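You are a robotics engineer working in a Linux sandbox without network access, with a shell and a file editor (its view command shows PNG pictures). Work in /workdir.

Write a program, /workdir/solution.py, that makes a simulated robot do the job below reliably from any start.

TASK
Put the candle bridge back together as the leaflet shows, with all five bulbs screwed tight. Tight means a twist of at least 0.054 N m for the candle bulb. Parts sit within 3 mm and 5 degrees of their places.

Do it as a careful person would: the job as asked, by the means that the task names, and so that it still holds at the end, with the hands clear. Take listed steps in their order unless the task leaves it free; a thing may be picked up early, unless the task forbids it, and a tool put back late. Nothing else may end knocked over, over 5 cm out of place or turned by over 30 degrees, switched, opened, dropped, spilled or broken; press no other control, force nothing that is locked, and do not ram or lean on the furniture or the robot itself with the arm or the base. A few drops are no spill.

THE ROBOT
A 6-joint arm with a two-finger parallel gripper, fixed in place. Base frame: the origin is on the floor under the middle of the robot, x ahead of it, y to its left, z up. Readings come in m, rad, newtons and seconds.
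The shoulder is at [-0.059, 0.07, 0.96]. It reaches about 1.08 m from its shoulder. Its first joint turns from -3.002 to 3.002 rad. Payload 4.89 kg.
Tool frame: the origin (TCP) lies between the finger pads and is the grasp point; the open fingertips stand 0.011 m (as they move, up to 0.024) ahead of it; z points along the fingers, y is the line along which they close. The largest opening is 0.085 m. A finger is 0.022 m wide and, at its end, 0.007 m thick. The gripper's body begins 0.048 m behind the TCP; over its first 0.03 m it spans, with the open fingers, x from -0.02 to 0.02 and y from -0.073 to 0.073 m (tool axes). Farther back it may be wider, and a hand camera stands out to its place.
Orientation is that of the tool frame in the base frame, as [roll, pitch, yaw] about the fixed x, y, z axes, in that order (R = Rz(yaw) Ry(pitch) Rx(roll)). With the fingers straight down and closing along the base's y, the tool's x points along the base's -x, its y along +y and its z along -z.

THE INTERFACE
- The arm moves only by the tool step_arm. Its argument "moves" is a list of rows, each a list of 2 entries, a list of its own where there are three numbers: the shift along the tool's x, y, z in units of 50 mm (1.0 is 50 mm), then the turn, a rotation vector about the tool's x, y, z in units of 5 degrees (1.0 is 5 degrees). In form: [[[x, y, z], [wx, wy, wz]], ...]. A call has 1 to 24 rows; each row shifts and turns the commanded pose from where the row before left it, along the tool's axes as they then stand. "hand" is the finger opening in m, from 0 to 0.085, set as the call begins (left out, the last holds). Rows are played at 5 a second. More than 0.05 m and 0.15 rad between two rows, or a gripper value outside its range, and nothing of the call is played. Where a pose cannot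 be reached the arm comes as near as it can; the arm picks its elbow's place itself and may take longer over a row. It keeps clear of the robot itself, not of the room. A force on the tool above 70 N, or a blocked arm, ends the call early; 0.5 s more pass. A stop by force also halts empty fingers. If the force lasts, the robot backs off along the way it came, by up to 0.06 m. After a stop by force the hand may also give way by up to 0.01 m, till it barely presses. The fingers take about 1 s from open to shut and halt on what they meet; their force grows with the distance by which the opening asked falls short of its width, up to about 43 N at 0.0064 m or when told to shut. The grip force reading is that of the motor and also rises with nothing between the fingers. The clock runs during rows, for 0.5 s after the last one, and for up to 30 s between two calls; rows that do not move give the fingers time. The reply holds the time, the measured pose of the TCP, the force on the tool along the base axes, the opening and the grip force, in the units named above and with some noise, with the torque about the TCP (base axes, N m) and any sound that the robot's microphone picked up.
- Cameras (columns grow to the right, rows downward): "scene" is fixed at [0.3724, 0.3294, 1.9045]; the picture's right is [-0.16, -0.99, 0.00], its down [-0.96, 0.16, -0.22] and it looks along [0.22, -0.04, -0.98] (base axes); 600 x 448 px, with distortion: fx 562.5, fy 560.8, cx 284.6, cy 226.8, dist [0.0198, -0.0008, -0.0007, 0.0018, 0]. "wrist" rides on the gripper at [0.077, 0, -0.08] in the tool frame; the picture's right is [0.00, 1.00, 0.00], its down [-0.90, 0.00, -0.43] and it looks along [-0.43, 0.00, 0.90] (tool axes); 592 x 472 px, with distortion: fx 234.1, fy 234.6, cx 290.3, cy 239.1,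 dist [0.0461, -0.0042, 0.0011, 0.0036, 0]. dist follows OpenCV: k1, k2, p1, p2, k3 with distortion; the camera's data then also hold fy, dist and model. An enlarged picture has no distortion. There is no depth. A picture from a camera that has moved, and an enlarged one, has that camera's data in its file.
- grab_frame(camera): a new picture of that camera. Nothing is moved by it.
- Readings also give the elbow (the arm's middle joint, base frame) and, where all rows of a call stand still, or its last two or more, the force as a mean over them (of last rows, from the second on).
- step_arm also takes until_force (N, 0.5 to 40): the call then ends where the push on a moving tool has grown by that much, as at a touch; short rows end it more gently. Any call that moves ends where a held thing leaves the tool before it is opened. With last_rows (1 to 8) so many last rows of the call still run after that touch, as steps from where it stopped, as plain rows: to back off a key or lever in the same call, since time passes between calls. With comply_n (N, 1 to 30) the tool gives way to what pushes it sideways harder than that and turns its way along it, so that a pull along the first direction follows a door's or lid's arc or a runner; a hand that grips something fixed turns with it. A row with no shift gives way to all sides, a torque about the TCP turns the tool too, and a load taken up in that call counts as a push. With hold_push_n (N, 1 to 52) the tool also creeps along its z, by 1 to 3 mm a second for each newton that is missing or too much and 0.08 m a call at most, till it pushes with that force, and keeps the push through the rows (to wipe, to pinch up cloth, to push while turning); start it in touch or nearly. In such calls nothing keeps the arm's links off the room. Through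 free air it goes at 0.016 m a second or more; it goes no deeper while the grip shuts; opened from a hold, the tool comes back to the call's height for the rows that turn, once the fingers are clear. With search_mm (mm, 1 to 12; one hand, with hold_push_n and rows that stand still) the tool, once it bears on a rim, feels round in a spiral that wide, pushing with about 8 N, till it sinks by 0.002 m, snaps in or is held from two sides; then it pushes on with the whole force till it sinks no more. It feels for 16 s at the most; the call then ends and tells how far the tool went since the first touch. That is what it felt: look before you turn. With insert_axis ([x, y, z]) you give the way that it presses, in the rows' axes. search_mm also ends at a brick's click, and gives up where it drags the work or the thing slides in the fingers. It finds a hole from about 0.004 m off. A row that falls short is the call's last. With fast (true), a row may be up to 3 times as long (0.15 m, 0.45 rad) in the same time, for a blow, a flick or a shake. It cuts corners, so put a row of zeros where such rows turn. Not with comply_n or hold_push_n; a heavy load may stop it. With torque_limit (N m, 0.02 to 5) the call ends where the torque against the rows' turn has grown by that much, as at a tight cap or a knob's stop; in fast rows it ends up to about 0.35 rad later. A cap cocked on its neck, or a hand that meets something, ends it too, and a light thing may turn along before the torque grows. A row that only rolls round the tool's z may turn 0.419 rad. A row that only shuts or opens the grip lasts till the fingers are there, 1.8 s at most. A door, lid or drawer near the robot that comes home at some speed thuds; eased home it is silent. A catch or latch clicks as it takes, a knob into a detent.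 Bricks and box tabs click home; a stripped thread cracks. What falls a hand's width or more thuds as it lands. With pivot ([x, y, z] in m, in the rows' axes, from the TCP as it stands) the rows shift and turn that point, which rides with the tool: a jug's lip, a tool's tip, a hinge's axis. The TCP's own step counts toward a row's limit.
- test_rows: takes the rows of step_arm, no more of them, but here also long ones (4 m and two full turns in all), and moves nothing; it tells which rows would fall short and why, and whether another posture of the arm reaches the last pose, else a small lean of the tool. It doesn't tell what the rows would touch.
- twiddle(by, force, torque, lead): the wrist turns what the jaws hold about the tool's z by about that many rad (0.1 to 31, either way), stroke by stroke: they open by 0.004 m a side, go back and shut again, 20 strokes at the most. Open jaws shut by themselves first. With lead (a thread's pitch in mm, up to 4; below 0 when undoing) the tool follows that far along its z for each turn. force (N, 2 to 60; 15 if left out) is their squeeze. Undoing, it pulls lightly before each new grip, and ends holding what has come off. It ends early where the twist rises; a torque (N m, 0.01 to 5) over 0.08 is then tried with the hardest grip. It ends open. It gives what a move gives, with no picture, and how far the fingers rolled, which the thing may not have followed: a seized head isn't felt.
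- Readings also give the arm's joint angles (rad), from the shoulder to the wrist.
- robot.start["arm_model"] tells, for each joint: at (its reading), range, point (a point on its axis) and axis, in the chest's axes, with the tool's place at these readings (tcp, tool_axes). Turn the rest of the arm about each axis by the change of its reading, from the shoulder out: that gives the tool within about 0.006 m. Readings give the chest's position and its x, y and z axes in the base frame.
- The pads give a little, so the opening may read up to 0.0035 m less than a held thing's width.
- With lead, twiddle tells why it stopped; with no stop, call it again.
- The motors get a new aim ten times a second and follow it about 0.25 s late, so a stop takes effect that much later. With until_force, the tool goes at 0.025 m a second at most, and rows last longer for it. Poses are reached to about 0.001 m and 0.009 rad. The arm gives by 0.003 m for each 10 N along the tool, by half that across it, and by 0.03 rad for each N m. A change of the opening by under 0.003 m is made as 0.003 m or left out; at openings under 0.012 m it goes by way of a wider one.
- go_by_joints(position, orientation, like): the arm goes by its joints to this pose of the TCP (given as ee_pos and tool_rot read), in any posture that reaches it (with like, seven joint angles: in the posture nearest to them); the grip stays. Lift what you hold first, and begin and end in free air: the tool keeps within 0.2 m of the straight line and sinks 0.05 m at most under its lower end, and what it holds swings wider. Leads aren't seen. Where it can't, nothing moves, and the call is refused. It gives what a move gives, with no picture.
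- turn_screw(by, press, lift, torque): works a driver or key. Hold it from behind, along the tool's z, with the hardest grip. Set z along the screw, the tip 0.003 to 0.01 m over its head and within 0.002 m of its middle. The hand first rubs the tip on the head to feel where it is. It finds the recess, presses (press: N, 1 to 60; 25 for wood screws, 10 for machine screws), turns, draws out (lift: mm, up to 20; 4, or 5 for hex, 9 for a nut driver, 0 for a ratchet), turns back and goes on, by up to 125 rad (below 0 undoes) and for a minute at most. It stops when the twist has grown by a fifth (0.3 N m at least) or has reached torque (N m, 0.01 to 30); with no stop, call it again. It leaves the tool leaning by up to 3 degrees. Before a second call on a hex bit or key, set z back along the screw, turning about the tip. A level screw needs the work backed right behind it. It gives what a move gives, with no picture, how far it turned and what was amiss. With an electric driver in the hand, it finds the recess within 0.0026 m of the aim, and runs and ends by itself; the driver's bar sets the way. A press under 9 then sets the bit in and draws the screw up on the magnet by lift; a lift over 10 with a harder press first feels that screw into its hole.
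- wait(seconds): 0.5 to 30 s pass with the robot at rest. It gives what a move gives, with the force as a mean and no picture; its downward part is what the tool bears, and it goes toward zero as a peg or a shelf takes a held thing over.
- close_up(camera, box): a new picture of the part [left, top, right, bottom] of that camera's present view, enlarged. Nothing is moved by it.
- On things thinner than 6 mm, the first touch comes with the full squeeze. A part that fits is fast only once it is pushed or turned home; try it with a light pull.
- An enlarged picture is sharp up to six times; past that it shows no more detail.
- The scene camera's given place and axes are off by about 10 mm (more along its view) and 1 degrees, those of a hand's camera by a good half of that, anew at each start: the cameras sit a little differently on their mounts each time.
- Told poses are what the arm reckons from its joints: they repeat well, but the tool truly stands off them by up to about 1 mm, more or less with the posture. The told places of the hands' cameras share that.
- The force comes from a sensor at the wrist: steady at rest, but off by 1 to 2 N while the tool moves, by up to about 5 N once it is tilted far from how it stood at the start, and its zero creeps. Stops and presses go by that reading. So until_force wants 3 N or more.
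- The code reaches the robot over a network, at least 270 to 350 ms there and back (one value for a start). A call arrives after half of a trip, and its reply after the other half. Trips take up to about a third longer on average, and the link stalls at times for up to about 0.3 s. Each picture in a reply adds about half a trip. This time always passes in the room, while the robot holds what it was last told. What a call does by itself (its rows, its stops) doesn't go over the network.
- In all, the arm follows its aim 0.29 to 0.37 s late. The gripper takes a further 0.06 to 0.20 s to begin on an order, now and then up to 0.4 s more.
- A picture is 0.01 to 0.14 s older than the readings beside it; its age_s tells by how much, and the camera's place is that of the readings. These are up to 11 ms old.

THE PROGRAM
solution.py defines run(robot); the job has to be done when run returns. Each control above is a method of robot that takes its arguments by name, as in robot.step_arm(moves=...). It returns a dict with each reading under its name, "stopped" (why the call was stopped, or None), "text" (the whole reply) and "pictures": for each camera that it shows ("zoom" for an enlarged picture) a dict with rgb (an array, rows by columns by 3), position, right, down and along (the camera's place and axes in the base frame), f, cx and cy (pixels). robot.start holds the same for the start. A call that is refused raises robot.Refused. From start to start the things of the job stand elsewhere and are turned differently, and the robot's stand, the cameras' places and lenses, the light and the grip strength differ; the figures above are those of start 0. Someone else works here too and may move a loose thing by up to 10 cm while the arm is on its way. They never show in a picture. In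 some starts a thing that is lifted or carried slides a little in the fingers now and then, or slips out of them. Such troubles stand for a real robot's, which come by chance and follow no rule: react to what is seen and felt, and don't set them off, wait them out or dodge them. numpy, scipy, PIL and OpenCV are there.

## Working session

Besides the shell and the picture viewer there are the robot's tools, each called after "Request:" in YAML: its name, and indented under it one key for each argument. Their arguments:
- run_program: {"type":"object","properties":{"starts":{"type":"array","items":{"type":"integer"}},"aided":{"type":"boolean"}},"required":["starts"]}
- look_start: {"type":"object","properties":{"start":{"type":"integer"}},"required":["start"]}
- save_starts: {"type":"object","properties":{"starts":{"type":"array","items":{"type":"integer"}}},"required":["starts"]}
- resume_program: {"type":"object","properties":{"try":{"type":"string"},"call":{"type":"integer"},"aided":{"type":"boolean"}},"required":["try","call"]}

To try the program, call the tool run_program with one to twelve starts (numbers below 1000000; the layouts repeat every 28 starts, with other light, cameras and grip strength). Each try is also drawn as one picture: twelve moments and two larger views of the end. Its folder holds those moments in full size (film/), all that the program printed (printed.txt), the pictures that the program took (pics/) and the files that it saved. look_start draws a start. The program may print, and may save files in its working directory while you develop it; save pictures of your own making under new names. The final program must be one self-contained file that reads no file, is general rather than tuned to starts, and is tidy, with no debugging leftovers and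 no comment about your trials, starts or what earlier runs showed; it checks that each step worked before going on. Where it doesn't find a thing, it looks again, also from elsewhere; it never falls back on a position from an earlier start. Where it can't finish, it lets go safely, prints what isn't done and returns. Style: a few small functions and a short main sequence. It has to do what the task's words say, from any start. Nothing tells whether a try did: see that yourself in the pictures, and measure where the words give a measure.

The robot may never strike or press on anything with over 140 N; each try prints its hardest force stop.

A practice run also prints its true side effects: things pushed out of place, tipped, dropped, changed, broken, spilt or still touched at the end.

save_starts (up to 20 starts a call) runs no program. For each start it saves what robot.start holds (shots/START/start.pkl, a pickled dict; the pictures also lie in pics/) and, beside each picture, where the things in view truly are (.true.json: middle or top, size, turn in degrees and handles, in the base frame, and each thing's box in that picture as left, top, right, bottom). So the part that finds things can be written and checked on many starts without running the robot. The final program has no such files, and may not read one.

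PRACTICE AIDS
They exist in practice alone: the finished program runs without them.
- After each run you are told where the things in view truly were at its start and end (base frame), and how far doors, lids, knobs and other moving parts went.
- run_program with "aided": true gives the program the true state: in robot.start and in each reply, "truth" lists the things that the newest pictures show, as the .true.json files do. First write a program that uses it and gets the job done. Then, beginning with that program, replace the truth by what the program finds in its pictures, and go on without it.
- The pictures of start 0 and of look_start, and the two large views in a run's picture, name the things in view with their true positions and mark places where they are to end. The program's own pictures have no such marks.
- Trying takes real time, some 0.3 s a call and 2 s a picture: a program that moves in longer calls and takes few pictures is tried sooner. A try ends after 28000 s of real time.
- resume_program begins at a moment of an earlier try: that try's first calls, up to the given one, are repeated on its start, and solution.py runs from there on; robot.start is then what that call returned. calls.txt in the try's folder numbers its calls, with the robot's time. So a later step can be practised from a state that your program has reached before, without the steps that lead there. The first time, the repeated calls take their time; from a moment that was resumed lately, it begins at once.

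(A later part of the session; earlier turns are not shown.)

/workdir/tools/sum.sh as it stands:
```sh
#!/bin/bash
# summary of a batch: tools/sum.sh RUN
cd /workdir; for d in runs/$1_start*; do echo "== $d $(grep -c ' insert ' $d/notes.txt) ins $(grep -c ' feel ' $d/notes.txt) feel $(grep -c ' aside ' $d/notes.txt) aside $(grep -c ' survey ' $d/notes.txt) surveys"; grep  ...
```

Request:
run_program:
  starts: [17,7,11,16]

```text
start 17: the program ran to its end; ended at 822 s after 276 calls; force stops 0; side effects: none; picture: runs/032_start17/film.png
truly, at the start (base frame, m): candle bridge middle [0.755, 0.23, 0.821], turned -90.0 degrees; drip ring middle [0.645, 0.433, 0.755], turned 167.0 degrees; candle sleeve middle [0.673, 0.637, 0.77], turned -122.0 degrees; drip ring middle [0.85, 0.574, 0.758], turned -75.0 degrees; candle sleeve middle [0.712, 0.503, 0.782], turned 172.0 degrees; drip ring middle [0.922, 0.622, 0.746], turned 6.0 degrees; candle sleeve middle [0.521, 0.537, 0.77], turned -69.0 degrees; drip ring middle [0.599, 0.278, 0.746], turned -74.0 degrees; candle sleeve middle [0.88, 0.376, 0.77], turned 116.0 degrees; drip ring middle [0.866, 0.512, 0.754], turned -83.0 degrees; candle sleeve middle [0.539, 0.631, 0.77], turned 9.0 degrees; fir tree middle [0.542, 0.077, 0.777], turned 90.0 degrees; toadstool middle [0.538, -0.137, 0.768], turned 159.0 degrees; fir tree middle [0.6, 0.119, 0.777], turned 58.0 degrees; candle bulb middle [0.862, -0.012, 0.748], turned -109.0 degrees; candle bulb middle [0.856, 0.054, 0.748], turned -136.0 degrees
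truly, at the end (base frame, m): candle bridge middle [0.755, 0.23, 0.821], turned -90.0 degrees; candle sleeve middle [0.673, 0.637, 0.77], turned -122.0 degrees; candle sleeve middle [0.712, 0.503, 0.782], turned 172.0 degrees; drip ring middle [0.92, 0.622, 0.746], turned 6.0 degrees; candle sleeve middle [0.521, 0.537, 0.77], turned -69.0 degrees; drip ring middle [0.785, 0.37, 0.791], turned -51.0 degrees; candle sleeve middle [0.539, 0.631, 0.77], turned 9.0 degrees; fir tree middle [0.542, 0.077, 0.777], turned 90.0 degrees; toadstool middle [0.538, -0.137, 0.768], turned 159.0 degrees; fir tree middle [0.6, 0.119, 0.777], turned 58.0 degrees; candle bulb middle [0.862, -0.012, 0.748], turned -109.0 degrees; candle bulb middle [0.834, -0.155, 0.748], turned -21.0 degrees; candle bulb middle [0.667, 0.104, 0.748], turned 103.0 degrees; cup board middle [0.716, 0.516, 0.752], turned -89.0 degrees; candle bridge leaflet middle [1.059, 0.252, 0.873], turned -93.0 degrees
drip ring at +0 mm: the drip ring cannot be got at
drip ring at +0 mm: the drip ring cannot be got at
drip ring at +0 mm: the drip ring cannot be got at
drip ring at +0 mm: the drip ring cannot be got at
drip ring at +0 mm: the drip ring cannot be got at
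drip ring at +0 mm: the drip ring cannot be got at
giving up on the drip ring at +0 mm
not done: drip ring at +0 mm, candle sleeve at -140 mm, candle sleeve at +140 mm, candle sleeve at -70 mm, candle sleeve at +70 mm, candle sleeve at +0 mm, candle bulb at -140 mm, candle bulb at +140 mm, candle bulb at -70 mm, candle bulb at +70 mm, candle bulb at +0 mm, fir tree at -105 mm, fir tree at +105 mm, toadstool at +0 mm
real 628 cpu 184 calls 276

start 7: the program ran to its end; ended at 1622 s after 437 calls; force stops 0; side effects: none; picture: runs/032_start7/film.png
truly, at the start (base frame, m): candle bridge middle [0.75, 0.273, 0.821], turned -92.0 degrees; drip ring middle [0.609, 0.44, 0.746], turned -176.0 degrees; candle sleeve middle [0.589, 0.662, 0.77], turned 112.0 degrees; drip ring middle [0.522, 0.372, 0.746], turned -24.0 degrees; candle sleeve middle [0.618, 0.549, 0.782], turned -101.0 degrees; drip ring middle [0.882, 0.671, 0.746], turned -9.0 degrees; candle sleeve middle [0.503, 0.488, 0.77], turned 146.0 degrees; drip ring middle [0.616, 0.335, 0.746], turned 29.0 degrees; candle sleeve middle [0.685, 0.48, 0.77], turned -166.0 degrees; drip ring middle [0.849, 0.517, 0.746], turned -14.0 degrees; candle sleeve middle [0.535, 0.665, 0.77], turned 15.0 degrees; fir tree middle [0.645, 0.11, 0.777], turned -99.0 degrees; toadstool middle [0.481, 0.102, 0.768], turned -104.0 degrees; fir tree middle [0.512, 0.213, 0.777], turned 97.0 degrees; candle bulb middle [0.635, 0.183, 0.748], turned 11.0 degrees; candle bulb middle [0.593, 0.185, 0.748], turned 20.0 degrees
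truly, at the end (base frame, m): candle bridge middle [0.75, 0.273, 0.821], turned -92.0 degrees; drip ring middle [0.782, 0.341, 0.818], turned -107.0 degrees; candle sleeve middle [0.78, 0.272, 0.873], turned 116.0 degrees; drip ring middle [0.775, 0.132, 0.791], turned -34.0 degrees; candle sleeve middle [0.782, 0.342, 0.846], turned -99.0 degrees; drip ring middle [0.779, 0.271, 0.845], turned -6.0 degrees; candle sleeve middle [0.776, 0.132, 0.819], turned 146.0 degrees; drip ring middle [0.784, 0.412, 0.791], turned 37.0 degrees; candle sleeve middle [0.784, 0.411, 0.819], turned -164.0 degrees; drip ring middle [0.778, 0.202, 0.818], turned 8.0 degrees; candle sleeve middle [0.778, 0.201, 0.846], turned 17.0 degrees; fir tree middle [0.715, 0.168, 0.785], turned 8.0 degrees; toadstool middle [0.718, 0.273, 0.776], turned -32.0 degrees; fir tree middle [0.721, 0.379, 0.785], turned 94.0 degrees; candle bulb middle [0.78, 0.272, 0.918], turned -170.0 degrees; candle bulb middle [0.778, 0.202, 0.891], turned -163.0 degrees
drip ring at +140 mm: stopped in row 6: the held thing left the tool; the commanded pose is now the measured one
drip ring at +140 mm: the drip ring has slipped out of the fingers
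the candle bridge is together and its bulbs are tight
real 1592 cpu 71 calls 437

start 11: the program ran to its end; ended at 1701 s after 452 calls; force stops 0; side effects: none; picture: runs/032_start11/film.png
truly, at the start (base frame, m): candle bridge middle [0.491, 0.244, 0.821], turned -115.0 degrees; drip ring middle [0.672, 0.192, 0.746], turned -174.0 degrees; candle sleeve middle [0.713, 0.582, 0.77], turned 43.0 degrees; drip ring middle [0.497, 0.721, 0.746], turned 90.0 degrees; candle sleeve middle [0.402, 0.539, 0.77], turned 9.0 degrees; drip ring middle [0.424, 0.632, 0.746], turned -58.0 degrees; candle sleeve middle [0.599, 0.548, 0.782], turned 135.0 degrees; drip ring middle [0.724, 0.649, 0.746], turned -105.0 degrees; candle sleeve middle [0.608, 0.653, 0.77], turned -122.0 degrees; drip ring middle [0.54, 0.654, 0.746], turned 173.0 degrees; candle sleeve middle [0.439, 0.515, 0.782], turned 6.0 degrees; fir tree middle [0.651, -0.167, 0.764], turned 1.0 degrees; toadstool middle [0.485, -0.152, 0.768], turned -91.0 degrees; fir tree middle [0.389, -0.125, 0.777], turned -173.0 degrees; candle bulb middle [0.556, 0.024, 0.748], turned -178.0 degrees; candle bulb middle [0.668, 0.107, 0.748], turned 112.0 degrees
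truly, at the end (base frame, m): candle bridge middle [0.491, 0.243, 0.821], turned -114.0 degrees; drip ring middle [0.576, 0.359, 0.791], turned -86.0 degrees; candle sleeve middle [0.547, 0.295, 0.846], turned 46.0 degrees; drip ring middle [0.49, 0.167, 0.818], turned 53.0 degrees; candle sleeve middle [0.519, 0.231, 0.873], turned 12.0 degrees; drip ring middle [0.519, 0.231, 0.845], turned -59.0 degrees; candle sleeve middle [0.576, 0.359, 0.819], turned 154.0 degrees; drip ring middle [0.547, 0.295, 0.818], turned -104.0 degrees; candle sleeve middle [0.461, 0.103, 0.819], turned -116.0 degrees; drip ring middle [0.461, 0.103, 0.791], turned -173.0 degrees; candle sleeve middle [0.49, 0.167, 0.846], turned 3.0 degrees; fir tree middle [0.419, 0.16, 0.785], turned 56.0 degrees; toadstool middle [0.462, 0.256, 0.776], turned -22.0 degrees; fir tree middle [0.505, 0.352, 0.785], turned -31.0 degrees; candle bulb middle [0.518, 0.231, 0.918], turned -38.0 degrees; candle bulb middle [0.576, 0.359, 0.864], turned 104.0 degrees
the candle bridge is together and its bulbs are tight
real 1683 cpu 83 calls 452

start 16: the program ran to its end; ended at 1847 s after 494 calls; force stops 0; side effects: none; picture: runs/032_start16/film.png
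truly, at the start (base frame, m): candle bridge middle [0.659, 0.125, 0.821], turned -92.0 degrees; drip ring middle [0.478, 0.126, 0.746], turned -18.0 degrees; candle sleeve middle [0.5, 0.259, 0.77], turned 110.0 degrees; drip ring middle [0.662, 0.493, 0.758], turned 152.0 degrees; candle sleeve middle [0.684, 0.323, 0.763], turned 165.0 degrees; drip ring middle [0.744, 0.374, 0.753], turned 126.0 degrees; candle sleeve middle [0.765, 0.26, 0.77], turned 55.0 degrees; drip ring middle [0.502, 0.318, 0.746], turned -68.0 degrees; candle sleeve middle [0.781, 0.319, 0.77], turned -72.0 degrees; drip ring middle [0.869, 0.483, 0.746], turned 79.0 degrees; candle sleeve middle [0.616, 0.368, 0.782], turned -166.0 degrees; fir tree middle [0.568, -0.25, 0.777], turned -171.0 degrees; toadstool middle [0.55, 0.142, 0.768], turned -76.0 degrees; fir tree middle [0.439, 0.026, 0.777], turned -63.0 degrees; candle bulb middle [0.779, -0.067, 0.748], turned 104.0 degrees; candle bulb middle [0.531, 0.066, 0.748], turned -2.0 degrees
truly, at the end (base frame, m): candle bridge middle [0.659, 0.124, 0.821], turned -93.0 degrees; drip ring middle [0.695, 0.262, 0.791], turned 5.0 degrees; candle sleeve middle [0.693, 0.193, 0.846], turned 108.0 degrees; drip ring middle [0.689, 0.123, 0.845], turned 154.0 degrees; candle sleeve middle [0.69, 0.123, 0.873], turned -131.0 degrees; drip ring middle [0.686, 0.053, 0.818], turned -139.0 degrees; candle sleeve middle [0.695, 0.263, 0.819], turned 49.0 degrees; drip ring middle [0.693, 0.193, 0.818], turned -56.0 degrees; candle sleeve middle [0.686, 0.053, 0.846], turned -69.0 degrees; drip ring middle [0.683, -0.017, 0.791], turned 176.0 degrees; candle sleeve middle [0.683, -0.017, 0.819], turned 176.0 degrees; fir tree middle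 [0.622, 0.021, 0.785], turned 102.0 degrees; toadstool middle [0.627, 0.126, 0.776], turned -140.0 degrees; fir tree middle [0.632, 0.231, 0.785], turned 99.0 degrees; candle bulb middle [0.683, -0.017, 0.864], turned -106.0 degrees; candle bulb middle [0.695, 0.263, 0.864], turned -180.0 degrees
the candle bridge is together and its bulbs are tight
real 1763 cpu 120 calls 494
```

```bash
cd /workdir && tools/sum.sh 032; grep -n -E "touch|drag|pressed|PRINT|survey|inspect" runs/032_start17/notes.txt | cut -c1-260 | tail -40
```

```text
== runs/032_start11 18 ins 2 feel 3 aside 0 surveys
v146 c452 PRINT the candle bridge is together and its bulbs are tight
== runs/032_start16 18 ins 1 feel 2 aside 2 surveys
v106 c324 sweep stopped in row 7: FORCE (-76.63 2.84 -0.82) (-92.93 3.72 0.00) (-1.20 -0.20 -0.20)
v116 c351 sweep stopped in row 10: FORCE (-83.21 30.60 -0.34) (-98.67 35.91 0.00) (-1.40 -0.20 0.40)
v163 c494 PRINT the candle bridge is together and its bulbs are tight
== runs/032_start17 4 ins 1 feel 0 aside 5 surveys
v46 c128 PRINT drip ring at +0 mm: the drip ring cannot be got at
v56 c148 PRINT drip ring at +0 mm: the drip ring cannot be got at
v72 c180 PRINT drip ring at +0 mm: the drip ring cannot be got at
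v88 c212 PRINT drip ring at +0 mm: the drip ring cannot be got at
v104 c244 PRINT drip ring at +0 mm: the drip ring cannot be got at
v120 c276 PRINT drip ring at +0 mm: the drip ring cannot be got at
v120 c276 PRINT giving up on the drip ring at +0 mm
v120 c276 PRINT not done: drip ring at +0 mm, candle sleeve at -140 mm, candle sleeve at +140 mm, candle sleeve at -70 mm, candle sleeve at +70 mm, candle sleeve at +0 mm
== runs/032_start7 18 ins 1 feel 0 aside 1 surveys
v23 c62 PRINT drip ring at +140 mm: stopped in row 6: the held thing left the tool
v23 c63 PRINT drip ring at +140 mm: the drip ring has slipped out of the fingers
v148 c437 PRINT the candle bridge is together and its bulbs are tight
5:v16 c37 inspect <ring [599 278 745] t0> [<ring [599 278 746] t0>] []
19:v24 c58 inspect <ring [851 574 757] t1> [<ring [850 574 757] t0> <ring [866 512 753] t29>] []
30:v30 c76 inspect <ring [645 433 753] t36> [<ring [645 433 754] t35>] []
41:v36 c93 inspect <ring [866 512 753] t29> [<ring [866 512 753] t29>] []
53:v42 c112 inspect <ring [922 622 746] t0> [<ring [922 622 745] t0>] []
54:v42 c114 touch <ring [922 622 745] t0> None -1.57 (1.00 0.40 -0.10) (-59.84 4.37 0.00) 36.00
55:v44 c120 inspect <ring [922 622 745] t0> [<ring [921 622 745] t0>] []
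56:v44 c122 touch <ring [921 622 745] t0> None 0.35 (0.50 0.70 -0.20) (-33.67 -9.57 0.00) 36.00
57:v46 c128 inspect <ring [921 622 745] t0> [<ring [920 622 745] t0>] []
58:v46 c128 PRINT drip ring at +0 mm: the drip ring cannot be got at
59:v54 c144 survey False [<ring [921 622 744] t1> <tree [600 119 776] t0> <tree [542  77 777] t1> <toadstool [ 538 -137  766] t0> <sleeve [880 376 769] t0> <sleeve [522 537 769] t0> <sleeve [712 503 781] t0> <sleeve [539 631 769] t0> <sleeve [673 637 769] t0> 
60:v56 c148 inspect <ring [921 622 744] t1> [<ring [920 622 745] t0>] []
61:v56 c148 PRINT drip ring at +0 mm: the drip ring cannot be got at
63:v70 c176 survey True [<ring [920 622 745] t1> <tree [601 118 777] t0> <tree [541  76 775] t12> <toadstool [ 538 -137  767] t1> <sleeve [880 376 769] t0> <sleeve [673 637 769] t0> <sleeve [521 537 770] t0> <sleeve [711 503 781] t0> <sleeve [539 631 769] t0> 
64:v72 c180 inspect <ring [920 622 745] t1> [<ring [920 622 746] t0>] []
65:v72 c180 PRINT drip ring at +0 mm: the drip ring cannot be got at
66:v86 c208 survey True [<ring [920 622 745] t2> <tree [542  77 777] t0> <tree [600 118 777] t0> <toadstool [ 538 -137  767] t0> <sleeve [880 376 769] t0> <sleeve [521 537 769] t0> <sleeve [539 631 769] t0> <sleeve [711 503 781] t0> <sleeve [673 637 769] t0> <
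67:v88 c212 inspect <ring [920 622 745] t2> [<ring [920 622 745] t0>] []
68:v88 c212 PRINT drip ring at +0 mm: the drip ring cannot be got at
70:v102 c240 survey True [<ring [921 622 744] t2> <tree [600 118 777] t1> <tree [542  77 777] t0> <toadstool [ 538 -138  767] t0> <sleeve [880 376 769] t0> <sleeve [521 537 769] t0> <sleeve [539 631 769] t0> <sleeve [711 503 781] t0> <sleeve [673 637 769] t0> 
71:v104 c244 inspect <ring [921 622 744] t2> [<ring [920 622 745] t0>] []
72:v104 c244 PRINT drip ring at +0 mm: the drip ring cannot be got at
73:v118 c272 survey True [<ring [920 622 745] t1> <tree [600 118 777] t0> <tree [542  77 777] t0> <toadstool [ 538 -137  767] t0> <sleeve [880 376 769] t0> <sleeve [521 537 769] t0> <sleeve [712 503 781] t0> <sleeve [539 631 769] t0> <sleeve [673 637 769] t0> 
74:v120 c276 inspect <ring [920 622 745] t1> [<ring [920 623 745] t0>] []
75:v120 c276 PRINT drip ring at +0 mm: the drip ring cannot be got at
76:v120 c276 PRINT giving up on the drip ring at +0 mm
77:v120 c276 PRINT not done: drip ring at +0 mm, candle sleeve at -140 mm, candle sleeve at +140 mm, candle sleeve at -70 mm, candle sleeve at +70 mm, candle sleeve at +0 mm, cand
```

```bash
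cd /workdir && cat src/75_grasp.py src/70_plan.py
```

```text
# ---------------------------------------------------------------- planning grasps and releases

# A grip is the tool's pose in the frame of the held part.
ASIDE_LEANS = {RING: [0], SLEEVE: [0, 90], BULB: [90], FIR: [99], TOADSTOOL: [70]}
STEEPEST = 62 * DEG
LIFT, HOVER, RETREAT, LET_GO = 80 * MM, 22 * MM, 55 * MM, 8 * MM

Grasp = namedtuple('Grasp', 'cost frame grip width opening')


class Seat(namedtuple('Seat', 'shape x y entry depth')):
    """A place on the bridge (mm): where a part's foot meets it, and how much lower the part ends."""

    def frame(self, bridge, sunk=None):
        return bridge.pose @ pose(np.array([self.x, self.y, self.entry - (self.depth if sunk is None else sunk / MM)]) * MM)

    def __str__(self):
        return f'{self.shape.name} at {self.x:+d} mm'


SEATS = [*[Seat(shape, *post, depth) for shape, depth in ((RING, 64), (SLEEVE, 60), (BULB, 10.3)) for post in POSTS],
         *[Seat(shape, *place, 12) for shape, place in zip((FIR, FIR, TOADSTOOL), BRIDGE_HOLES)]]


def spins(count):
    return pose(axes=turn(UP * np.linspace(0, 2 * np.pi, count, endpoint=False)[:, None]))


def tilt(tools):
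    return angle(tools[..., :3, 2], -UP)


def grips_at(points, axes, side, depth, widths):
    """Grips that have points of a part this far beside the pads' middle and behind their tips."""
    on_pad = np.column_stack([side, 0 * side, fingertip(widths) - depth])
    return pose(points - np.einsum('nij,nj->ni', axes, on_pad), axes)


def outer_radii(shape, step):
    """Heights along a turned part, and its radius at each."""
    outline = np.vstack([spaced(a, b, step / 3) for a, b in shape.pieces[0].sides])
    radii = np.zeros(int(shape.high[2] / step) + 1)
    np.maximum.at(radii, np.int32(outline[:, 1] / step), outline[:, 0])
    return (np.arange(len(radii)) + 0.5) * step, radii


def crosswise_grips(shape, for_seat):
    """Grips across a part, with their widths and costs; for seating, only those on its widest stretch."""
    step = 0.5 * MM
    heights, radii = outer_radii(shape, step)
    widest = heights[radii > radii.max() - 0.1 * MM]
    stations = widest.mean() + np.arange(-9, 10) * (18 * MM if shape is SLEEVE else 6 * MM)
    within = widest if for_seat else heights
    slant, station, side, depth = np.array(list(itertools.product(
        np.arange(*((-170, 181) if not for_seat else (-60, 61) if shape is RING else (-10, 61)), 10) * DEG,
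        stations[(stations > within[0]) & (stations < within[-1])],
        np.array([0, -4, 4, -7, 7]) * MM, np.array([2, 4, 6, 9, 14]) * MM))).T
    axes = turn(Y * (np.pi - slant)[:, None])
    along = heights - station[:, None]
    beside, behind = np.abs(side[:, None] + along * axes[:, 2, :1]), depth[:, None] - along * axes[:, 2, 2:]
    under_pad = (beside < 10 * MM) & (behind > 1 * MM) & (behind < 35 * MM)
    half = np.where(under_pad, radii, 0).max(1)
    touching = step * np.sum(under_pad & (radii > half[:, None] - 0.3 * MM), 1)
    off_pad = np.hypot(np.maximum(beside - 12 * MM, 0), np.maximum(-behind - 1 * MM, 0))
    wider = np.sqrt(np.maximum(radii ** 2 - off_pad ** 2, 0).max(1)) - half
    widths = 2 * (radii.max() - np.floor((radii.max() - half) / MM) * MM)
    grips = grips_at(station[:, None] * UP, axes, side, depth, widths)
    body = hand_spheres(2 * radii.max())
    clear = room_for_spheres(carry(grips, body[:, :3]), body[:, 3], [Thing(shape, pose())], 5 * MM) > 1 * MM
    costs = (1.5 * ramp(touching, np.clip(np.ptp(widest), 5 * MM, 16 * MM), 0) + 0.03 * np.abs(side) / MM + 0.04 * (14 - depth / MM)
             + 0.015 * np.abs(station - max(widest.mean(), widest[-1] - 15 * MM)) / MM + 0.5 * wider / MM
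             + for_seat * (slant / STEEPEST) ** 2)
    keep = clear & (wider < 0.8 * MM) & (touching >= (4 * MM if for_seat else 1 * MM)) & (half > 3.5 * MM)
    return grips[keep], widths[keep], costs[keep]


def lengthwise_grips(shape):
    """Grips from end to end of a slender part, with their widths and costs."""
    skew, roll, side, depth = np.array(list(itertools.product(
        np.arange(-16, 17, 4) * DEG, np.arange(-180, 180, 15) * DEG, np.arange(-8, 9, 2) * MM, np.array([3.5, 5.5]) * MM))).T
    span = shape.high[2]
    axes = turn(X * np.pi / 2) @ turn(UP * skew[:, None]) @ turn(Y * roll[:, None])
    across, down = (span / 2 * np.abs(axes[:, 2, k]) for k in (0, 2))
    widths = np.round(span * np.cos(skew) / MM) * MM
    costs = 0.5 + 0.1 * (np.abs(side) + across) / MM + 3 * np.abs(skew) + 0.2 * (5.5 - depth / MM)
    keep = np.abs(side) + across < 8.5 * MM
    return grips_at(span / 2 * UP, axes, side, depth + down, widths)[keep], widths[keep], costs[keep]


@functools.cache
def grips_for(shape, for_seat):
    """Grips, their widths and their costs: those by which a part can be seated, or all by which it can be moved."""
    families = [crosswise_grips(shape, for_seat)] + ([] if for_seat or shape is RING else [lengthwise_grips(shape)])
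    return [np.concatenate(column) for column in zip(*families)]


def way_up(tools):
    """The most upright direction along which the fingers slide off a part."""
    closing = tools[..., :3, 1]
    return unit(UP - closing * closing[..., 2:])


def room_above(tools, ways, heights, opening, things, enough=12 * MM):
    """Least room for hand and arm while the tool rises along some ways to these heights."""
    room = np.full(len(tools), np.inf)
    for height in heights:
        alive = np.flatnonzero(room > 0)
        raised = shifted(tools[alive], height * ways[alive])
        room[alive] = np.minimum(room[alive], room_for_hand(raised, opening, things, enough))
        if height in (heights[0], heights[-1]):
            room[alive] = np.minimum(room[alive], room_for_arm(joints_for(raised), things, enough))
    return room


def cheapest(prior, extra, batch, patience):
    """Index and cost of a good option. Extra costs are worked out batch by batch, in the order of the prior ones."""
    order = np.argsort(prior)[:np.isfinite(prior).sum()]
    best, lowest = None, np.inf
    while len(order) and patience and prior[order[0]] < lowest - 0.2:
        some, order = order[:batch], order[batch:]
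        costs = prior[some] + extra(some)
        if costs.min() < lowest:
            best, lowest = some[costs.argmin()], costs.min()
        patience -= best is not None
        batch *= 1 if best is not None or batch > 2000 else 2
    return best, lowest


def strain(tools):
    """What tool poses cost by their nearness to the joints' limits; without end where they are out of reach."""
    joints = joints_for(tools)
    margin = np.minimum(joints - JOINT_LOW, JOINT_HIGH - joints).min(1)
    return np.where(np.isfinite(margin), 0.5 * ramp(margin, 0.4, 0), np.inf)


def cramp(tools, things):
    """What tool poses cost by the arm's nearness to things."""
    return 3 * ramp(room_for_arm(joints_for(tools), things, 40 * MM), 40 * MM, 0)


def best_release(frames, costs, grip, width, rise, things):
    """The best of some poses in which a held part can be brought down from a height and let go; and its cost."""
    tools, body = frames @ grip, hand_spheres(width)

    def extra(some):
        low = room_for_hand(tools[some], width + LET_GO, things, 3 * MM)
        cost, at = np.full(len(some), np.inf), tools[some[low > 1 * MM]]
        room = room_above(at, 0 * at[:, 0, :3] + UP, np.linspace(rise / 7, rise, 7), width + LET_GO, things, 6 * MM)
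        spare = room_for_spheres(carry(at, body[:, :3]), body[:, 3], things, 25 * MM)
        cost[low > 1 * MM] = np.where(room > 1.5 * MM, 2 * ramp(room, 6 * MM, 0) + ramp(spare, 25 * MM, 0), np.inf)
        return cost + ramp(low, 3 * MM, 0)

    best, cost = cheapest(costs + strain(tools) + cramp(tools, things), extra, 36, 3)
    return (None if best is None else frames[best]), cost


def turning(tools, start):
    """What it costs to turn the hand from one pose to others."""
    return 0.3 * np.sqrt(length(turn_between(start, tools)))


def release_on_seat(seat, bridge, grip, width, things, start):
    """The best pose in which to let go of a part at its seat: fully home if the hand has room for that."""
    depth = 5 * MM if seat.shape is BULB else seat.depth * MM
    shorts = [short for short in np.array([0, 4, 10, 20, 30]) * MM if short < 0.5 * depth]
    frames = np.concatenate([seat.frame(bridge, depth - short) @ spins(36) for short in shorts])
    costs = np.repeat(shorts, 36) / (15 * MM) + turning(frames @ grip, start)
    return best_release(frames, costs, grip, width, depth + RETREAT, things)


def free_places(shape, table, things, count=8):
    """Poses on the table that are far from other things and within easy reach, and what each costs.

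    A part that is laid down there points along -y; the hand must then be able to take it from that side.
    """
    spots = carry(table.pose, np.array(list(itertools.product(np.arange(0.12, 1, 0.02), np.arange(0.07, 0.55, 0.02), [0]))))
    room = np.minimum(*(distance_to(without(things, table), spots + height * UP, 0.11) for height in (10 * MM, 80 * MM)))
    costs = np.where(room > 45 * MM, 20 * (0.11 - room) + 0.5 * RANDOM.random(len(spots)), np.inf)
    costs += 10 * np.maximum(np.abs(length((spots - SHOULDER)[:, :2]) - 0.6) - 0.12, 0)
    costs += 10 * np.maximum(0.14 - carry(inverse(table.pose), spots)[:, 1], 0)
    chosen = []
    for spot in np.argsort(costs)[:np.isfinite(costs).sum()]:
        if len(chosen) < count and np.all(length(spots[chosen] - spots[spot]) > 0.07):
            chosen.append(spot)
    places, costs = (pose(spots[chosen])[:, None] @ spins(12)).reshape(-1, 4, 4), np.repeat(costs[chosen], 12)
    for slant in [0] if shape is RING else [35 * DEG, 55 * DEG]:
        again = places @ pose(10 * MM * UP, axes_from(heading(np.pi / 2, slant - np.pi / 2), Y))
        room = room_on_way(joints_for(again), 0.04, without(things, table))
        costs += np.minimum(strain(again), 1) + 3 * ramp(room, TRAVEL_ROOM, 0)
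    best = np.argsort(costs)[:48]
    return places[best], costs[best]


def lowest_of_hand(tools, opening):
    """Height of the hand's lowest point in each tool pose."""
    spheres = np.vstack([finger_spheres(opening)[0], hand_spheres(opening)])
    return (carry(tools, spheres[:, :3])[..., 2] - spheres[:, 3]).min(-1)


def release_aside(shape, places, place_costs, grip, width, things, start):
    """The best pose in which to lay a part down at one of the places: as it would rest, or else nearly so."""
    leans = np.repeat(np.unique([*ASIDE_LEANS[shape], 0, 30, 45, 60, 75, 90]), 24)
    attitudes = pose(axes=turn(X * leans[:, None] * DEG)) @ np.tile(spins(24), (len(leans) // 24, 1, 1))
    lowest = carry(attitudes, shape.hull)[..., 2].min(1)
    drops = np.maximum(lowest - lowest_of_hand(attitudes @ grip, width + LET_GO) + 1.5 * MM, 0)
    attitudes = shifted(attitudes, (drops - lowest)[:, None] * UP - carry(attitudes, shape.middle[None])[:, 0] * [1, 1, 0])
    topples = np.minimum(np.abs(leans[:, None] - ASIDE_LEANS[shape]).min(1), np.where((leans == 0) & (shape is not BULB), 30, 90))
    tools = attitudes @ grip
    costs = (tilt(tools) / STEEPEST) ** 2 + 2 * np.abs(tools[:, 2, 1]) + drops / (3 * MM) + topples / 15
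    chosen = np.argsort(np.where(tilt(tools) < STEEPEST, costs, np.inf))[:12]
    frames = (places[:, None] @ attitudes[chosen]).reshape(-1, 4, 4)
    costs = (place_costs[:, None] + costs[chosen]).ravel() + turning(frames @ grip, start) / 2
    return best_release(frames, costs, grip, width, LIFT, things)


def best_openings(tools, width, things):
    """For each grasp of a part of this width: what the lack of room costs, and the opening to come in with."""
    costs, openings, alive = np.full(len(tools), np.inf), np.zeros(len(tools)), np.arange(len(tools))
    for gap, price in (1.5 * MM, 1.2), (2.5 * MM, 0.6), (5 * MM, 0):
        gap = min(gap, (WIDE_OPEN - width) / 2)
        low = room_for_hand(tools[alive], width + 2 * gap, things, 3 * MM)
        alive, low = alive[low > 1.2 * MM], low[low > 1.2 * MM]
        room = room_above(tools[alive], way_up(tools[alive]), np.array([4, 12, 22, 35, 55, 80]) * MM, width + 2 * gap, things, 5 * MM)
        cost = np.where(room > 1.2 * MM, price + 0.3 * ramp(low, 2.5 * MM, 1 * MM) + 1.5 * ramp(room, 5 * MM, 1 * MM), np.inf)
        better = cost < costs[alive]
        costs[alive[better]], openings[alive[better]] = cost[better], width + 2 * gap
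    return costs, openings


def plan_grasp(part, others, for_seat, release_cost, failed):
    """The best grasp of a part, unlike the failed ones; release_cost(grip, width) tells what a grip costs later on."""
    grips, widths, costs = grips_for(part.shape, for_seat)
    level = np.cross(UP + 1e-6 * X, part.axis)
    ends = [part, end_over_end(part)] if part.shape is SLEEVE and part.axis[2] < 0.9 else [part]
    frames = np.concatenate([pose(end.pose[:3, 3], axes_from(end.axis, np.cross(level, end.axis))) @ spins(24) for end in ends])
    frame_of, grip_of = np.indices((len(frames), len(grips))).reshape(2, -1)
    upright = (frames[:, 2, :3] @ grips[:, :3, 2].T).ravel() < -np.cos(STEEPEST)
    frame_of, grip_of = frame_of[upright], grip_of[upright]
    tools = frames[frame_of] @ grips[grip_of]
    prior = costs[grip_of] + (tilt(tools) / STEEPEST) ** 2 + 2 * np.abs(tools[:, 2, 1]) + strain(tools)
    for tool in failed:
        if length(tool[:3, 3] - part.middle) < 60 * MM:
            prior += 2 * (np.abs(tools[:, :3, 1] @ tool[:3, 1]) > 0.9) + 2 * (tools[:, :3, 2] @ tool[:3, 2] > 0.99)
    later = functools.cache(lambda index: release_cost(grips[index], widths[index]))
    openings = np.zeros(len(tools))

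    def extra(some):
        now, total = np.full((2, len(some)), np.inf)
        for width in np.unique(widths[grip_of[some]]):
            alike = np.flatnonzero(widths[grip_of[some]] == width)
            now[alike], openings[some[alike]] = best_openings(tools[some[alike]], width, others)
        now += cramp(tools[some], others)
        for k in np.argsort(now + prior[some])[:np.isfinite(now).sum()]:
            total[k] = now[k] + later(grip_of[some[k]])
            if len(np.unique(grip_of[some[np.isfinite(total)]])) > 2:
                break
        return total

    best, cost = cheapest(prior, extra, 200, 4)
    return None if best is None else Grasp(cost, frames[frame_of[best]], grips[grip_of[best]], widths[grip_of[best]], openings[best])


def cost_of_shifts(part, shifts, table, solids, loose, give):
    """What it costs to shift a part over the table in a straight line, for it to end in the open.

    On the way it may brush against the solids by some give, and shove other parts.
    """
    places = part.hull[::3] + shifts[:, None, None] * np.linspace(0, 1, 20)[:, None, None]
    walls, crowd = (distance_to(things, places, 28 * MM).min(-1) for things in (solids, loose))
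    brushing, shoving = (np.minimum(gaps[:, 0], 0) - gaps.min(1) for gaps in (walls, crowd))
    inside = carry(inverse(table.pose), places[:, -1])
    rims = np.minimum(inside[..., :2].min((1, 2)), 0.6 - inside[..., 1].max(1))
    room = np.minimum(walls, crowd)[:, -1]
    costs = (length(shifts) / 0.2 + 3 * ramp(room, 28 * MM, 0) + 2 * ramp(room, 20 * MM, 15 * MM) + 6 * ramp(rims, 0.08, 0.02)
             + 2 * ramp(shoving, 0, 3 * MM) + 3 * ramp(brushing, 0, 5 * MM))
    return np.where(brushing < give, costs, np.inf)


def best_stroke(starts, strokes, costs, at_start, on_way):
    """The best of some strokes of the shut fingers that are clear of the things that count at the start and on the way."""
    def extra(some):
        room = np.full(len(some), np.inf)
        rises = np.array([0, 6, 14, 25, 45, 80]) * MM
        for tools, ways, steps, things in ((starts, UP + 0 * strokes, rises, at_start), (ends, UP + 0 * strokes, rises, on_way),
                                           (starts, strokes, np.linspace(0.95, 0.05, 14), on_way)):
            free = np.flatnonzero(room > 1.5 * MM)
            room[free] = np.minimum(room[free], room_above(tools[some[free]], ways[some[free]], steps, 0, things, 4 * MM))
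        return np.where(room > 1.5 * MM, 0.5 * ramp(room, 3 * MM, 1.5 * MM), np.inf)

    ends = shifted(starts, strokes)
    return cheapest(costs + strain(starts) + strain(ends), extra, 200, 3)[0]


def plan_roll(part, table, solids, loose, fixed):
    """For shut fingers that press on a lying part and roll it off a wall: their first pose, their stroke, and its shift."""
    level, rolls = axes_from(-UP, part.axis), np.array([0, -3, 3, -5, 5, -7, 7, -10, 10, -14, 14]) * MM
    costs = cost_of_shifts(part, rolls[:, None] * level[:, 1], table, solids, loose, 1 * MM)
    roll, lean, spin, ahead, beside = np.array(list(itertools.product(
        range(len(rolls)), (-8, -4, 0, 4, 8), range(0, 360, 15), (-4, 0, 4), range(-8, 9)))).T
    faces, twists = level @ turn(X * lean[:, None] * DEG), turn(UP * spin[:, None] * DEG)
    touch = np.column_stack([ahead, beside, 0 * ahead]) * MM
    margin = np.min([[11 * MM, 7.5 * MM] - np.abs(np.einsum('nij,ni->nj', twists, spot)[:, :2])
                     for spot in (touch, touch - rolls[roll, None] * Y)], (0, 2))
    heights, radii = outer_radii(part.shape, 0.5 * MM)
    belly = carry(part.pose, heights[radii > radii.max() - 0.1 * MM].mean() * UP)
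    starts = pose(belly - np.einsum('nij,nj->ni', faces, touch + (radii.max() + fingertip(0)) * UP), faces @ twists)
    strokes = rolls[roll, None] * (level[:, 1] + faces[:, :, 1])
    useful = (margin > 2 * MM) & (costs[roll] < costs[0] - 0.2) & (abs(part.axis[2]) < 0.3)
    prior = np.where(useful, costs[roll] + np.abs(lean) / 12 + 0.6 * ramp(margin, 5 * MM, 2 * MM), np.inf)
    best = best_stroke(starts, strokes, prior, fixed + loose, fixed + loose)
    return None if best is None else (starts[best], strokes[best], rolls[roll[best]] * level[:, 1])


def plan_hook(ring, table, solids, loose, fixed):
    """The same for fingers that reach into a ring with one corner and draw it nearer."""
    outward = np.arctan2(*(ring.middle - SHOULDER)[1::-1])
    shifts = (heading(outward + np.arange(120, 241, 20) * DEG) * np.array([20, 35, 60])[:, None, None] * MM).reshape(-1, 3)
    costs = cost_of_shifts(ring, shifts, table, solids, loose, 1 * MM) + 80 * shifts @ heading(outward)
    shift, swing, lean, spin = np.array(list(itertools.product(range(len(shifts)), range(-24, 25, 6), range(20, 46, 2), range(15, 360, 30)))).T
    attitudes = pose(axes=axes_from(heading(outward + swing * DEG, (lean - 90) * DEG), UP) @ turn(UP * spin[:, None] * DEG))
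    corners = carry(attitudes, finger_spheres(0)[0][:, :3])
    lowest = corners[np.arange(len(corners)), corners[..., 2].argmin(1)]
    starts = shifted(attitudes, carry(ring.pose, 5 * MM * UP) - 12.5 * MM * heading(outward) - lowest)
    prior = costs[shift] + cramp(starts, fixed + loose) + (0 if ring.axis[2] > 0.95 else np.inf)
    best = best_stroke(starts, shifts[shift], prior, fixed + loose, fixed + loose)
    return None if best is None else (starts[best], shifts[shift[best]], shifts[shift[best]])


def plan_sweep(part, table, solids, loose, fixed):
    """The first pose and the stroke of shut fingers that push a part out of a tight place."""
    edges = [np.arctan2(*solid.pose[1::-1, 0]) + np.arange(4) * np.pi / 2 for solid in solids if solid.distance(part.hull, 0.03).min() < 0.03]
    ways, travels = heading(np.concatenate([*edges, np.arange(0, 360, 20) * DEG])), np.arange(0.03, 0.3, 0.02)
    costs = cost_of_shifts(part, (ways[:, None] * travels[:, None]).reshape(-1, 3), table, solids, loose, 5 * MM).reshape(len(ways), -1)
    travels, costs = travels[costs.argmin(1)], costs.min(1) + RANDOM.random(len(ways))
    leans = np.vstack([[0, 0, 0], *[lean * DEG * heading(np.arange(4) * np.pi / 2) for lean in (12, 24)]])
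    attitudes = (pose(axes=turn(leans))[:, None] @ spins(12) @ pose(axes=turn(np.pi * Y))).reshape(-1, 4, 4)
    tips = carry(attitudes, fingertip(0) * UP[None])[:, 0] * [1, 1, 0] + lowest_of_hand(attitudes, 0)[:, None] * UP
    way, attitude, side, back = np.array(list(itertools.product(
        range(len(ways)), range(len(attitudes)), range(-12, 13, 4), (18, 24, 30, 38, 46)))).T
    foot = part.middle * [1, 1, 0] + (part.hull[:, 2].min() + 3 * MM) * UP
    starts = pose(foot + 0 * ways[way], axes_from(UP, ways[way])) @ shifted(
        attitudes[attitude], np.column_stack([-back, side, 0 * side]) * MM - tips[attitude])
    strokes = ways[way] * (travels[way] + (back - 15) * MM)[:, None]
    prior = costs[way] + np.abs(side) / 8 + back / 60 + 2 * tilt(starts) + 0.5 * np.abs(attitudes[attitude, 1, 1])
    best = best_stroke(starts, strokes, prior, [part, *loose, *fixed], fixed + [other for other in loose if other.axis[2] > 0.9])
    return None if best is None else (starts[best], strokes[best])

# ---------------------------------------------------------------- planning paths and viewpoints

TRAVEL_ROOM = 25 * MM


def room_on_way(joints, opening, things, load=None):
    """Room for arm, hand and load (its hull in the tool frame) in each posture."""
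    tools = tool_at(joints)
    room = np.minimum(room_for_arm(joints, things, TRAVEL_ROOM), room_for_hand(tools, opening, things, TRAVEL_ROOM))
    return room if load is None else np.minimum(room, distance_to(things, carry(tools, load), TRAVEL_ROOM).min(-1))


def postures_above(joints):
    """A posture itself, and some with the tool higher up, drawn in or set upright."""
    tool = tool_at(joints)
    inward = unit((SHOULDER - tool[:3, 3]) * [1, 1, 0])
    options = [joints]
    for rise in 0.04, 0.09, 0.15, 0.22, 0.3, 0.38:
        tries = joints_for(shifted(tool, rise * UP + np.array([0, 0.15, 0.4, 0.8])[:, None] * rise * inward))
        options += list(tries[np.isfinite(tries[:, 0])][:1])
    swing, lift, bend, _, _, roll = joints
    options += [np.array([swing, lift - back, bend, lift - back + bend, np.pi / 2, roll]) for back in (0.25, 0.5)]
    return options + [joints - [0, back, 0, back, 0, 0] for back in (0.25, 0.5)]


def postures_about(joints):
    """Some postures, drawn by chance, that have the tool higher up."""
    options = np.clip(joints + RANDOM.normal(0, [0.3, 0.3, 0.3, 0.5, 0.5, 0.3], (150, 6)), JOINT_LOW, JOINT_HIGH)
    return postures_above(joints) + list(options[tool_at(options)[:, 2, 3] > tool_at(joints)[2, 3] + 0.05][:40])


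def route(start, goal, opening, things, load=None):
    """The shortest clear way between two postures that is found over raised postures at both ends."""
    ends = tool_at(np.array([start, goal]))
    end_room = room_on_way(np.array([start, goal]), opening, things, load)

    @functools.cache
    def clear(first, last):
        dense = np.linspace(first, last, 3 * len(joint_line(np.array(first), np.array(last))) + 1)
        from_ends = length(tool_at(dense)[:, None, :3, 3] - ends[:, :3, 3])
        needed = np.minimum((end_room - 1 * MM + 0.15 * np.maximum(from_ends - 0.01, 0)).min(1), 0.9 * TRAVEL_ROOM)
        return np.all(room_on_way(dense, opening, things, load) >= np.maximum(needed, min(end_room.min() - 1 * MM, 3 * MM)))

    for postures in postures_above, postures_about:
        ways = np.array([[start, first, last, goal] for first, last in itertools.product(postures(start), postures(goal))])
        for way in ways[np.argsort(length(np.diff(tool_at(ways)[..., :3, 3], axis=1)).sum(1))]:
            if all(clear(tuple(way[leg]), tuple(way[leg + 1])) for leg in (0, 2, 1)):
                return np.vstack([joint_line(a, b) for a, b in zip(way, way[1:]) if np.any(a != b)] or [goal])
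    raise Trouble('no clear way for the arm')


def effort(start, joints):
    """A measure of how long the arm takes from one posture to others."""
    return length((joints - start) * [1, 1, 1, 0.6, 0.6, 0.4])


def viewpoints(arm, points, distance, slant, things, screens, earlier=(), novelty=0.0):
    """Postures, best first, from which the camera sees the points past the screens at about this slant.

    They look from another side than the earlier views; with novelty the hand is also turned differently.
    """
    grid = np.array(list(itertools.product(np.arange(0, 360, 30), (8, 22, 36, 50), np.arange(0, 360, 30), (1, 1.3))))
    outward = heading(grid[:, 0] * DEG, (90 - grid[:, 1]) * DEG)
    eyes = points.mean(0) + outward * distance * grid[:, 3:]
    gaze = pose(arm.camera_on_tool[:3, 3], turn(-9 * DEG * Y))
    tools = pose(eyes, axes_from(-outward, heading(grid[:, 2] * DEG))) @ inverse(gaze)
    joints = joints_for(tools)
    cost = 1.5 * np.abs(grid[:, 1] * DEG - slant) + 0.4 * effort(arm.joints, joints) + grid[:, 3]
    for view in earlier:
        cost += 3 * np.maximum(40 * DEG - angle(outward, view.eye - points.mean(0)), 0)
        cost += novelty * np.maximum(110 * DEG - length(turn_between(tools, view.tool)), 0)
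    order = np.flatnonzero(np.isfinite(cost) & (tools[:, 2, 2] < -0.5))
    order = order[room_on_way(joints[order], WIDE_OPEN, things) > 0.95 * TRAVEL_ROOM]
    places, index = np.unique(eyes[order], axis=0, return_inverse=True)
    hidden = 1 - in_sight(points + 0 * places[:, None], places[:, None], screens).mean(-1)
    return joints[order[np.argsort(cost[order] + 4 * hidden[index.ravel()])]]
```

```bash
cd /workdir && cat src/30_arm.py
```

```text
# ---------------------------------------------------------------- the arm's and the hand's geometry

SHOULDER = np.array([0.06, 0, 0.96])
UPPER_ARM, FOREARM, WRIST_SIDE, WRIST_DROP, HAND_LENGTH = 0.425, 0.3922, 0.1337, 0.0998, 0.2421
JOINT_LOW = np.array([-2.9, -1.5, 0.12, -1.1, 0.3, -2.98])
JOINT_HIGH = np.array([2.9, 1.9, 2.7, 4.7, 2.85, 2.98])
WIDE_OPEN = 0.085


def arm_points(joints):
    """Elbow, forearm's end, the two wrist centres, and the tool's pose."""
    q = np.moveaxis(joints, -1, 0)
    left = heading(q[0] + np.pi / 2)
    elbow = SHOULDER + UPPER_ARM * heading(q[0], np.pi / 2 - q[1])
    end = elbow + FOREARM * heading(q[0], np.pi / 2 - q[1] - q[2])
    drop = heading(q[0], q[3] - q[1] - q[2])
    z = np.cos(q[4])[..., None] * left + np.sin(q[4])[..., None] * np.cross(left, drop)
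    x = -np.cos(q[5])[..., None] * drop - np.sin(q[5])[..., None] * np.cross(z, drop)
    inner = end + WRIST_SIDE * left
    outer = inner + WRIST_DROP * drop
    return elbow, end, inner, outer, pose(outer + HAND_LENGTH * z, axes_from(z, x))


def tool_at(joints):
    return arm_points(joints)[-1]


def joints_for(tool):
    """Joint angles (elbow up) for tool poses; NaN where a pose is out of reach."""
    x, z = tool[..., :3, 0], tool[..., :3, 2]
    wrist = tool[..., :3, 3] - HAND_LENGTH * z - SHOULDER
    with np.errstate(invalid='ignore', divide='ignore'):
        swing = np.arctan2(wrist[..., 1], wrist[..., 0]) - np.arcsin(WRIST_SIDE / length(wrist[..., :2]))
        ahead, left = heading(swing), heading(swing + np.pi / 2)
        drop = unit(np.cross(z, left))
        end = wrist - WRIST_DROP * drop
        out, high = dot(end, ahead), end[..., 2]
        bend = np.arccos((out ** 2 + high ** 2 - UPPER_ARM ** 2 - FOREARM ** 2) / (2 * UPPER_ARM * FOREARM))
        lift = np.arctan2(out, high) - np.arctan2(FOREARM * np.sin(bend), UPPER_ARM + FOREARM * np.cos(bend))
        joints = np.stack([swing, lift, bend, lift + bend + np.arctan2(drop[..., 2], dot(drop, ahead)),
                           angle(z, left), np.arctan2(-dot(x, np.cross(z, drop)), -dot(x, drop))], -1)
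        return np.where(np.all((joints > JOINT_LOW) & (joints < JOINT_HIGH), -1)[..., None], joints, np.nan)


def fingertip(opening):
    """How far the fingertips stand ahead of the TCP."""
    return np.sqrt(0.0575 ** 2 - (opening / 2 - 0.0057) ** 2) - 0.033


def hand_boxes(opening):
    """Corners of the boxes that enclose what the wrist camera sees of the hand, the four of the fingers first."""
    h, t = opening / 2 / MM, fingertip(opening) / MM
    finger = [Box((-11, h, t - 38), (11, h + 7.5, t)), Box((-7, h, t - 38), (7, h + 13, t - 6)),
              Box((-19, 0.75 * h, -70), (19, h + 30, t - 35)), Box((-20, 0, -80), (20, 75, -49))]
    return [box.hull * side for box in finger for side in ([1, 1, 1], [1, -1, 1])]


def finger_spheres(opening):
    """Centres and radii of the spheres and bare points that stand for the fingers: their corners, and the rest."""
    h, t = opening / 2 / MM, fingertip(opening) / MM
    grid = itertools.product
    corners = [*grid((-11, 11), [h + 7.5], [t], [0]), *grid((-7, 7), [h + 13], [t - 6], [0])]
    rest = [*grid((-11, -5.5, 0, 5.5, 11), [h], [t], [0]), *grid((-5.5, 0, 5.5), [h + 7.5], [t], [0]),
            *grid((-11, 11), (h, h + 7.5), t - np.array([5, 10, 16, 22, 29, 36]), [0]),
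            *grid((-7, 0, 7), [h + 3.75], t - np.array([4, 11, 18, 25, 32]), [3.75]),
            *grid([0], [h + 6.5], t - np.array([12, 19, 26, 33]), [6.5]),
            *grid((-7, 7), [h + 13], t - np.array([16, 26]), [0])]
    return [np.vstack([finger, np.array(finger) * [1, -1, 1, 1]]) * MM for finger in (corners, rest)]


def hand_spheres(opening):
    """The same for the knuckles, the palm, the hand's body and the camera, with some room to spare."""
    h, t = opening / 2 / MM, fingertip(opening) / MM
    grid = itertools.product
    return MM * np.array([*grid((-9, 9), (-h - 20, -0.75 * h - 12, 0.75 * h + 12, h + 20), [t - 48], [13]),
                          *grid((-3, 3), (-52, -26, 0, 26, 52), (-70, -88), [23]),
                          *grid([0], [0], (-115, -140, -165), [44]), (0, 0, -200, 52),
                          (83, 0, -101, 26), (55, 0, -112, 19), *grid([-43], [0], (-92, -111), [19])])


def room_for_spheres(centres, radii, things, enough):
    return (distance_to(things, centres, enough + radii.max()) - radii).min(-1)


def room_for_hand(tools, opening, things, enough=12 * MM):
    """Least distance between the hand and the things for each tool pose, up to what is enough; negative in touch."""
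    room = np.full(len(tools), enough)
    corners, fingers = finger_spheres(opening)
    for spheres in corners, hand_spheres(opening), fingers:
        free = room > 0
        room[free] = np.minimum(room[free], room_for_spheres(carry(tools[free], spheres[:, :3]), spheres[:, 3], things, enough))
    return room


def room_for_arm(joints, things, enough=12 * MM):
    """The same for the arm's links; negative where the arm is folded too tightly or there is no posture."""
    valid = np.isfinite(joints[:, 0])
    elbow, end, inner, outer, tools = arm_points(joints[valid])
    forearm = np.linspace(elbow, end, 11, axis=1)
    housings = (end, inner), (inner, outer), (outer, outer + 0.08 * tools[:, :3, 2])
    wrist = np.concatenate([np.linspace(a - 0.02 * unit(b - a), b, 5, axis=1) for a, b in housings], 1)
    hand = carry(tools, np.array([[0, 0, 0], [0.085, 0, -0.1], [0, 0, -0.1], [0, 0, -HAND_LENGTH]]))
    apart = (length(hand[:, :, None] - forearm[:, None]).min(2) - [0.125, 0.1, 0.125, 0.125]).min(1)
    off_column = length((np.concatenate([hand, wrist], 1) - SHOULDER)[..., :2]).min(1) - 0.2
    room = room_for_spheres(np.concatenate([forearm, wrist], 1), np.array([0.075] * 3 + [0.054] * 23), things, enough)
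    result = np.full(len(joints), -1.0)
    result[valid] = np.where(np.minimum(apart, off_column) > 0, room, -1)
    return np.minimum(result, enough)


def joint_line(start, end):
    """Postures along a straight line in joint space, close enough together to be played as rows."""
    count = max(1, int(np.abs(end - start).max() / 0.14))
    while True:
        joints = np.linspace(start, end, count + 1)
        tools = tool_at(joints)
        excess = max(length(np.diff(tools[:, :3, 3], axis=0)).max() / 0.044,
                     length(turn_between(tools[:-1], tools[1:])).max() / 0.135)
        if excess <= 1:
            return joints[1:]
        count = int(np.ceil(count * excess))


def straight_line(start, end, step):
    """Tool poses from one pose (left out) to another."""
    rotation, shift = turn_between(start, end), end[:3, 3] - start[:3, 3]
    count = max(1, int(np.ceil(max(length(shift), 0.33 * length(rotation)) / step)))
    shares = np.arange(1, count + 1)[:, None] / count
    return pose(start[:3, 3] + shares * shift, start[:3, :3] @ turn(shares * rotation))


def eased(start, tools):
    """The tool poses, ending in two short steps, which the arm follows more exactly than a long one."""
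    last = np.diff(np.concatenate([start[None], tools])[-2:, :3, 3], axis=0)[0]
    if length(last) < 6.6 * MM:
        return tools
    return np.concatenate([tools[:-1], shifted(tools[-1], np.array([-4.4, -2.2, 0])[:, None] * MM * unit(last))])


# ---------------------------------------------------------------- talking to the robot

STILL = [[0, 0, 0], [0, 0, 0]]


class Arm:
    """The robot's controls, and its latest readings."""

    def __init__(self, robot):
        self.robot = robot
        self.read(robot.start)
        self.lens = robot.start['pictures']['wrist']
        self.camera = Camera()
        self.camera_on_tool = inverse(self.tool) @ camera_pose(self.lens)

    def read(self, reply):
        self.tool = pose(reply['ee_pos'], Rotation.from_euler('xyz', reply['tool_rot']).as_matrix())
        self.joints = np.delete(reply['joint angles'], 2)
        self.opening = float(np.clip(reply['gripper_width'], 0, WIDE_OPEN))
        self.force = np.array(reply['ft_force'])  # NOTE(
        return reply

    def ask(self, control, **arguments):
        try:
            return getattr(self.robot, control)(**arguments)
        except self.robot.Refused as refusal:
            raise Trouble(f'{control} was refused: {refusal}') from refusal

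    def do(self, control, **arguments):
        return self.read(self.ask(control, **arguments))

    def follow(self, tools, **options):
        """Move through tool poses. Returns why the arm stopped early, or None."""
        tools = eased(self.tool, np.concatenate([straight_line(self.tool, tools[0], 0.045), tools[1:]]))
        while len(tools):
            chain, tools = np.concatenate([self.tool[None], tools[:22]]), tools[22:]
            shifts = (inverse(chain[:-1]) @ chain[1:])[:, :3, 3] / 0.05
            turns = turn_between(chain[:-1], chain[1:]) / (5 * DEG)
            reply = self.do('step_arm', moves=np.stack([shifts, turns], 1).tolist() + [STILL, STILL], **options)
            if reply['stopped']:
                return reply['stopped']
            if length(self.tool[:3, 3] - chain[-1, :3, 3]) > 5 * MM or length(turn_between(self.tool, chain[-1])) > 0.04:
                return 'the arm fell short'
        return None

    def move(self, target, step=0.02, **options):
        return self.follow(straight_line(self.tool, target, step), **options)

    def set_opening(self, opening):
        self.do('step_arm', moves=[STILL], hand=float(np.clip(opening, 0, WIDE_OPEN)))

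    def feel(self, way):
        """Press the held part along a way and feel round in a spiral till it sinks in."""
        return self.do('step_arm', moves=[STILL], hold_push_n=6, search_mm=4, insert_axis=(way @ self.tool[:3, :3]).tolist())

    def look(self, points=None):
        """An enlarged picture of the wrist camera that holds the given points, or else the whole of its view."""
        size = np.array(self.lens['rgb'].shape[1::-1])
        low, high, distance = np.zeros(2), size, 0.5
        if points is not None:
            local = carry(inverse(self.tool @ self.camera_on_tool @ self.camera.correction), points)
            flat = np.clip(local[:, :2] / np.maximum(local[:, 2:], 0.01), -1.3, 1.3)
            pixels = flat * (1 + self.lens['dist'][0] * dot(flat, flat))[:, None] * self.lens['f']
            pixels = np.clip(pixels + [self.lens['cx'], self.lens['cy']], 0, size)
            half = size / 2 * np.clip((np.ptp(pixels, axis=0) / size).max(), 1 / 6, 1)
            middle = np.clip((pixels.min(0) + pixels.max(0)) / 2, half, size - half)
            low, high, distance = middle - half, middle + half, max(local[:, 2].mean(), 0.1)
        picture = self.ask('close_up', camera='wrist', box=[int(edge) for edge in (*low, *high)])['pictures']['zoom']
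        axes = camera_pose(picture)[:3, :3] @ self.camera_on_tool[:3, :3].T
        tool = pose(self.tool[:3, 3], axes)
        picture = dict(picture, position=carry(tool, self.camera_on_tool[:3, 3]))
        return View(self.camera, picture, tool, self.opening, distance)
```

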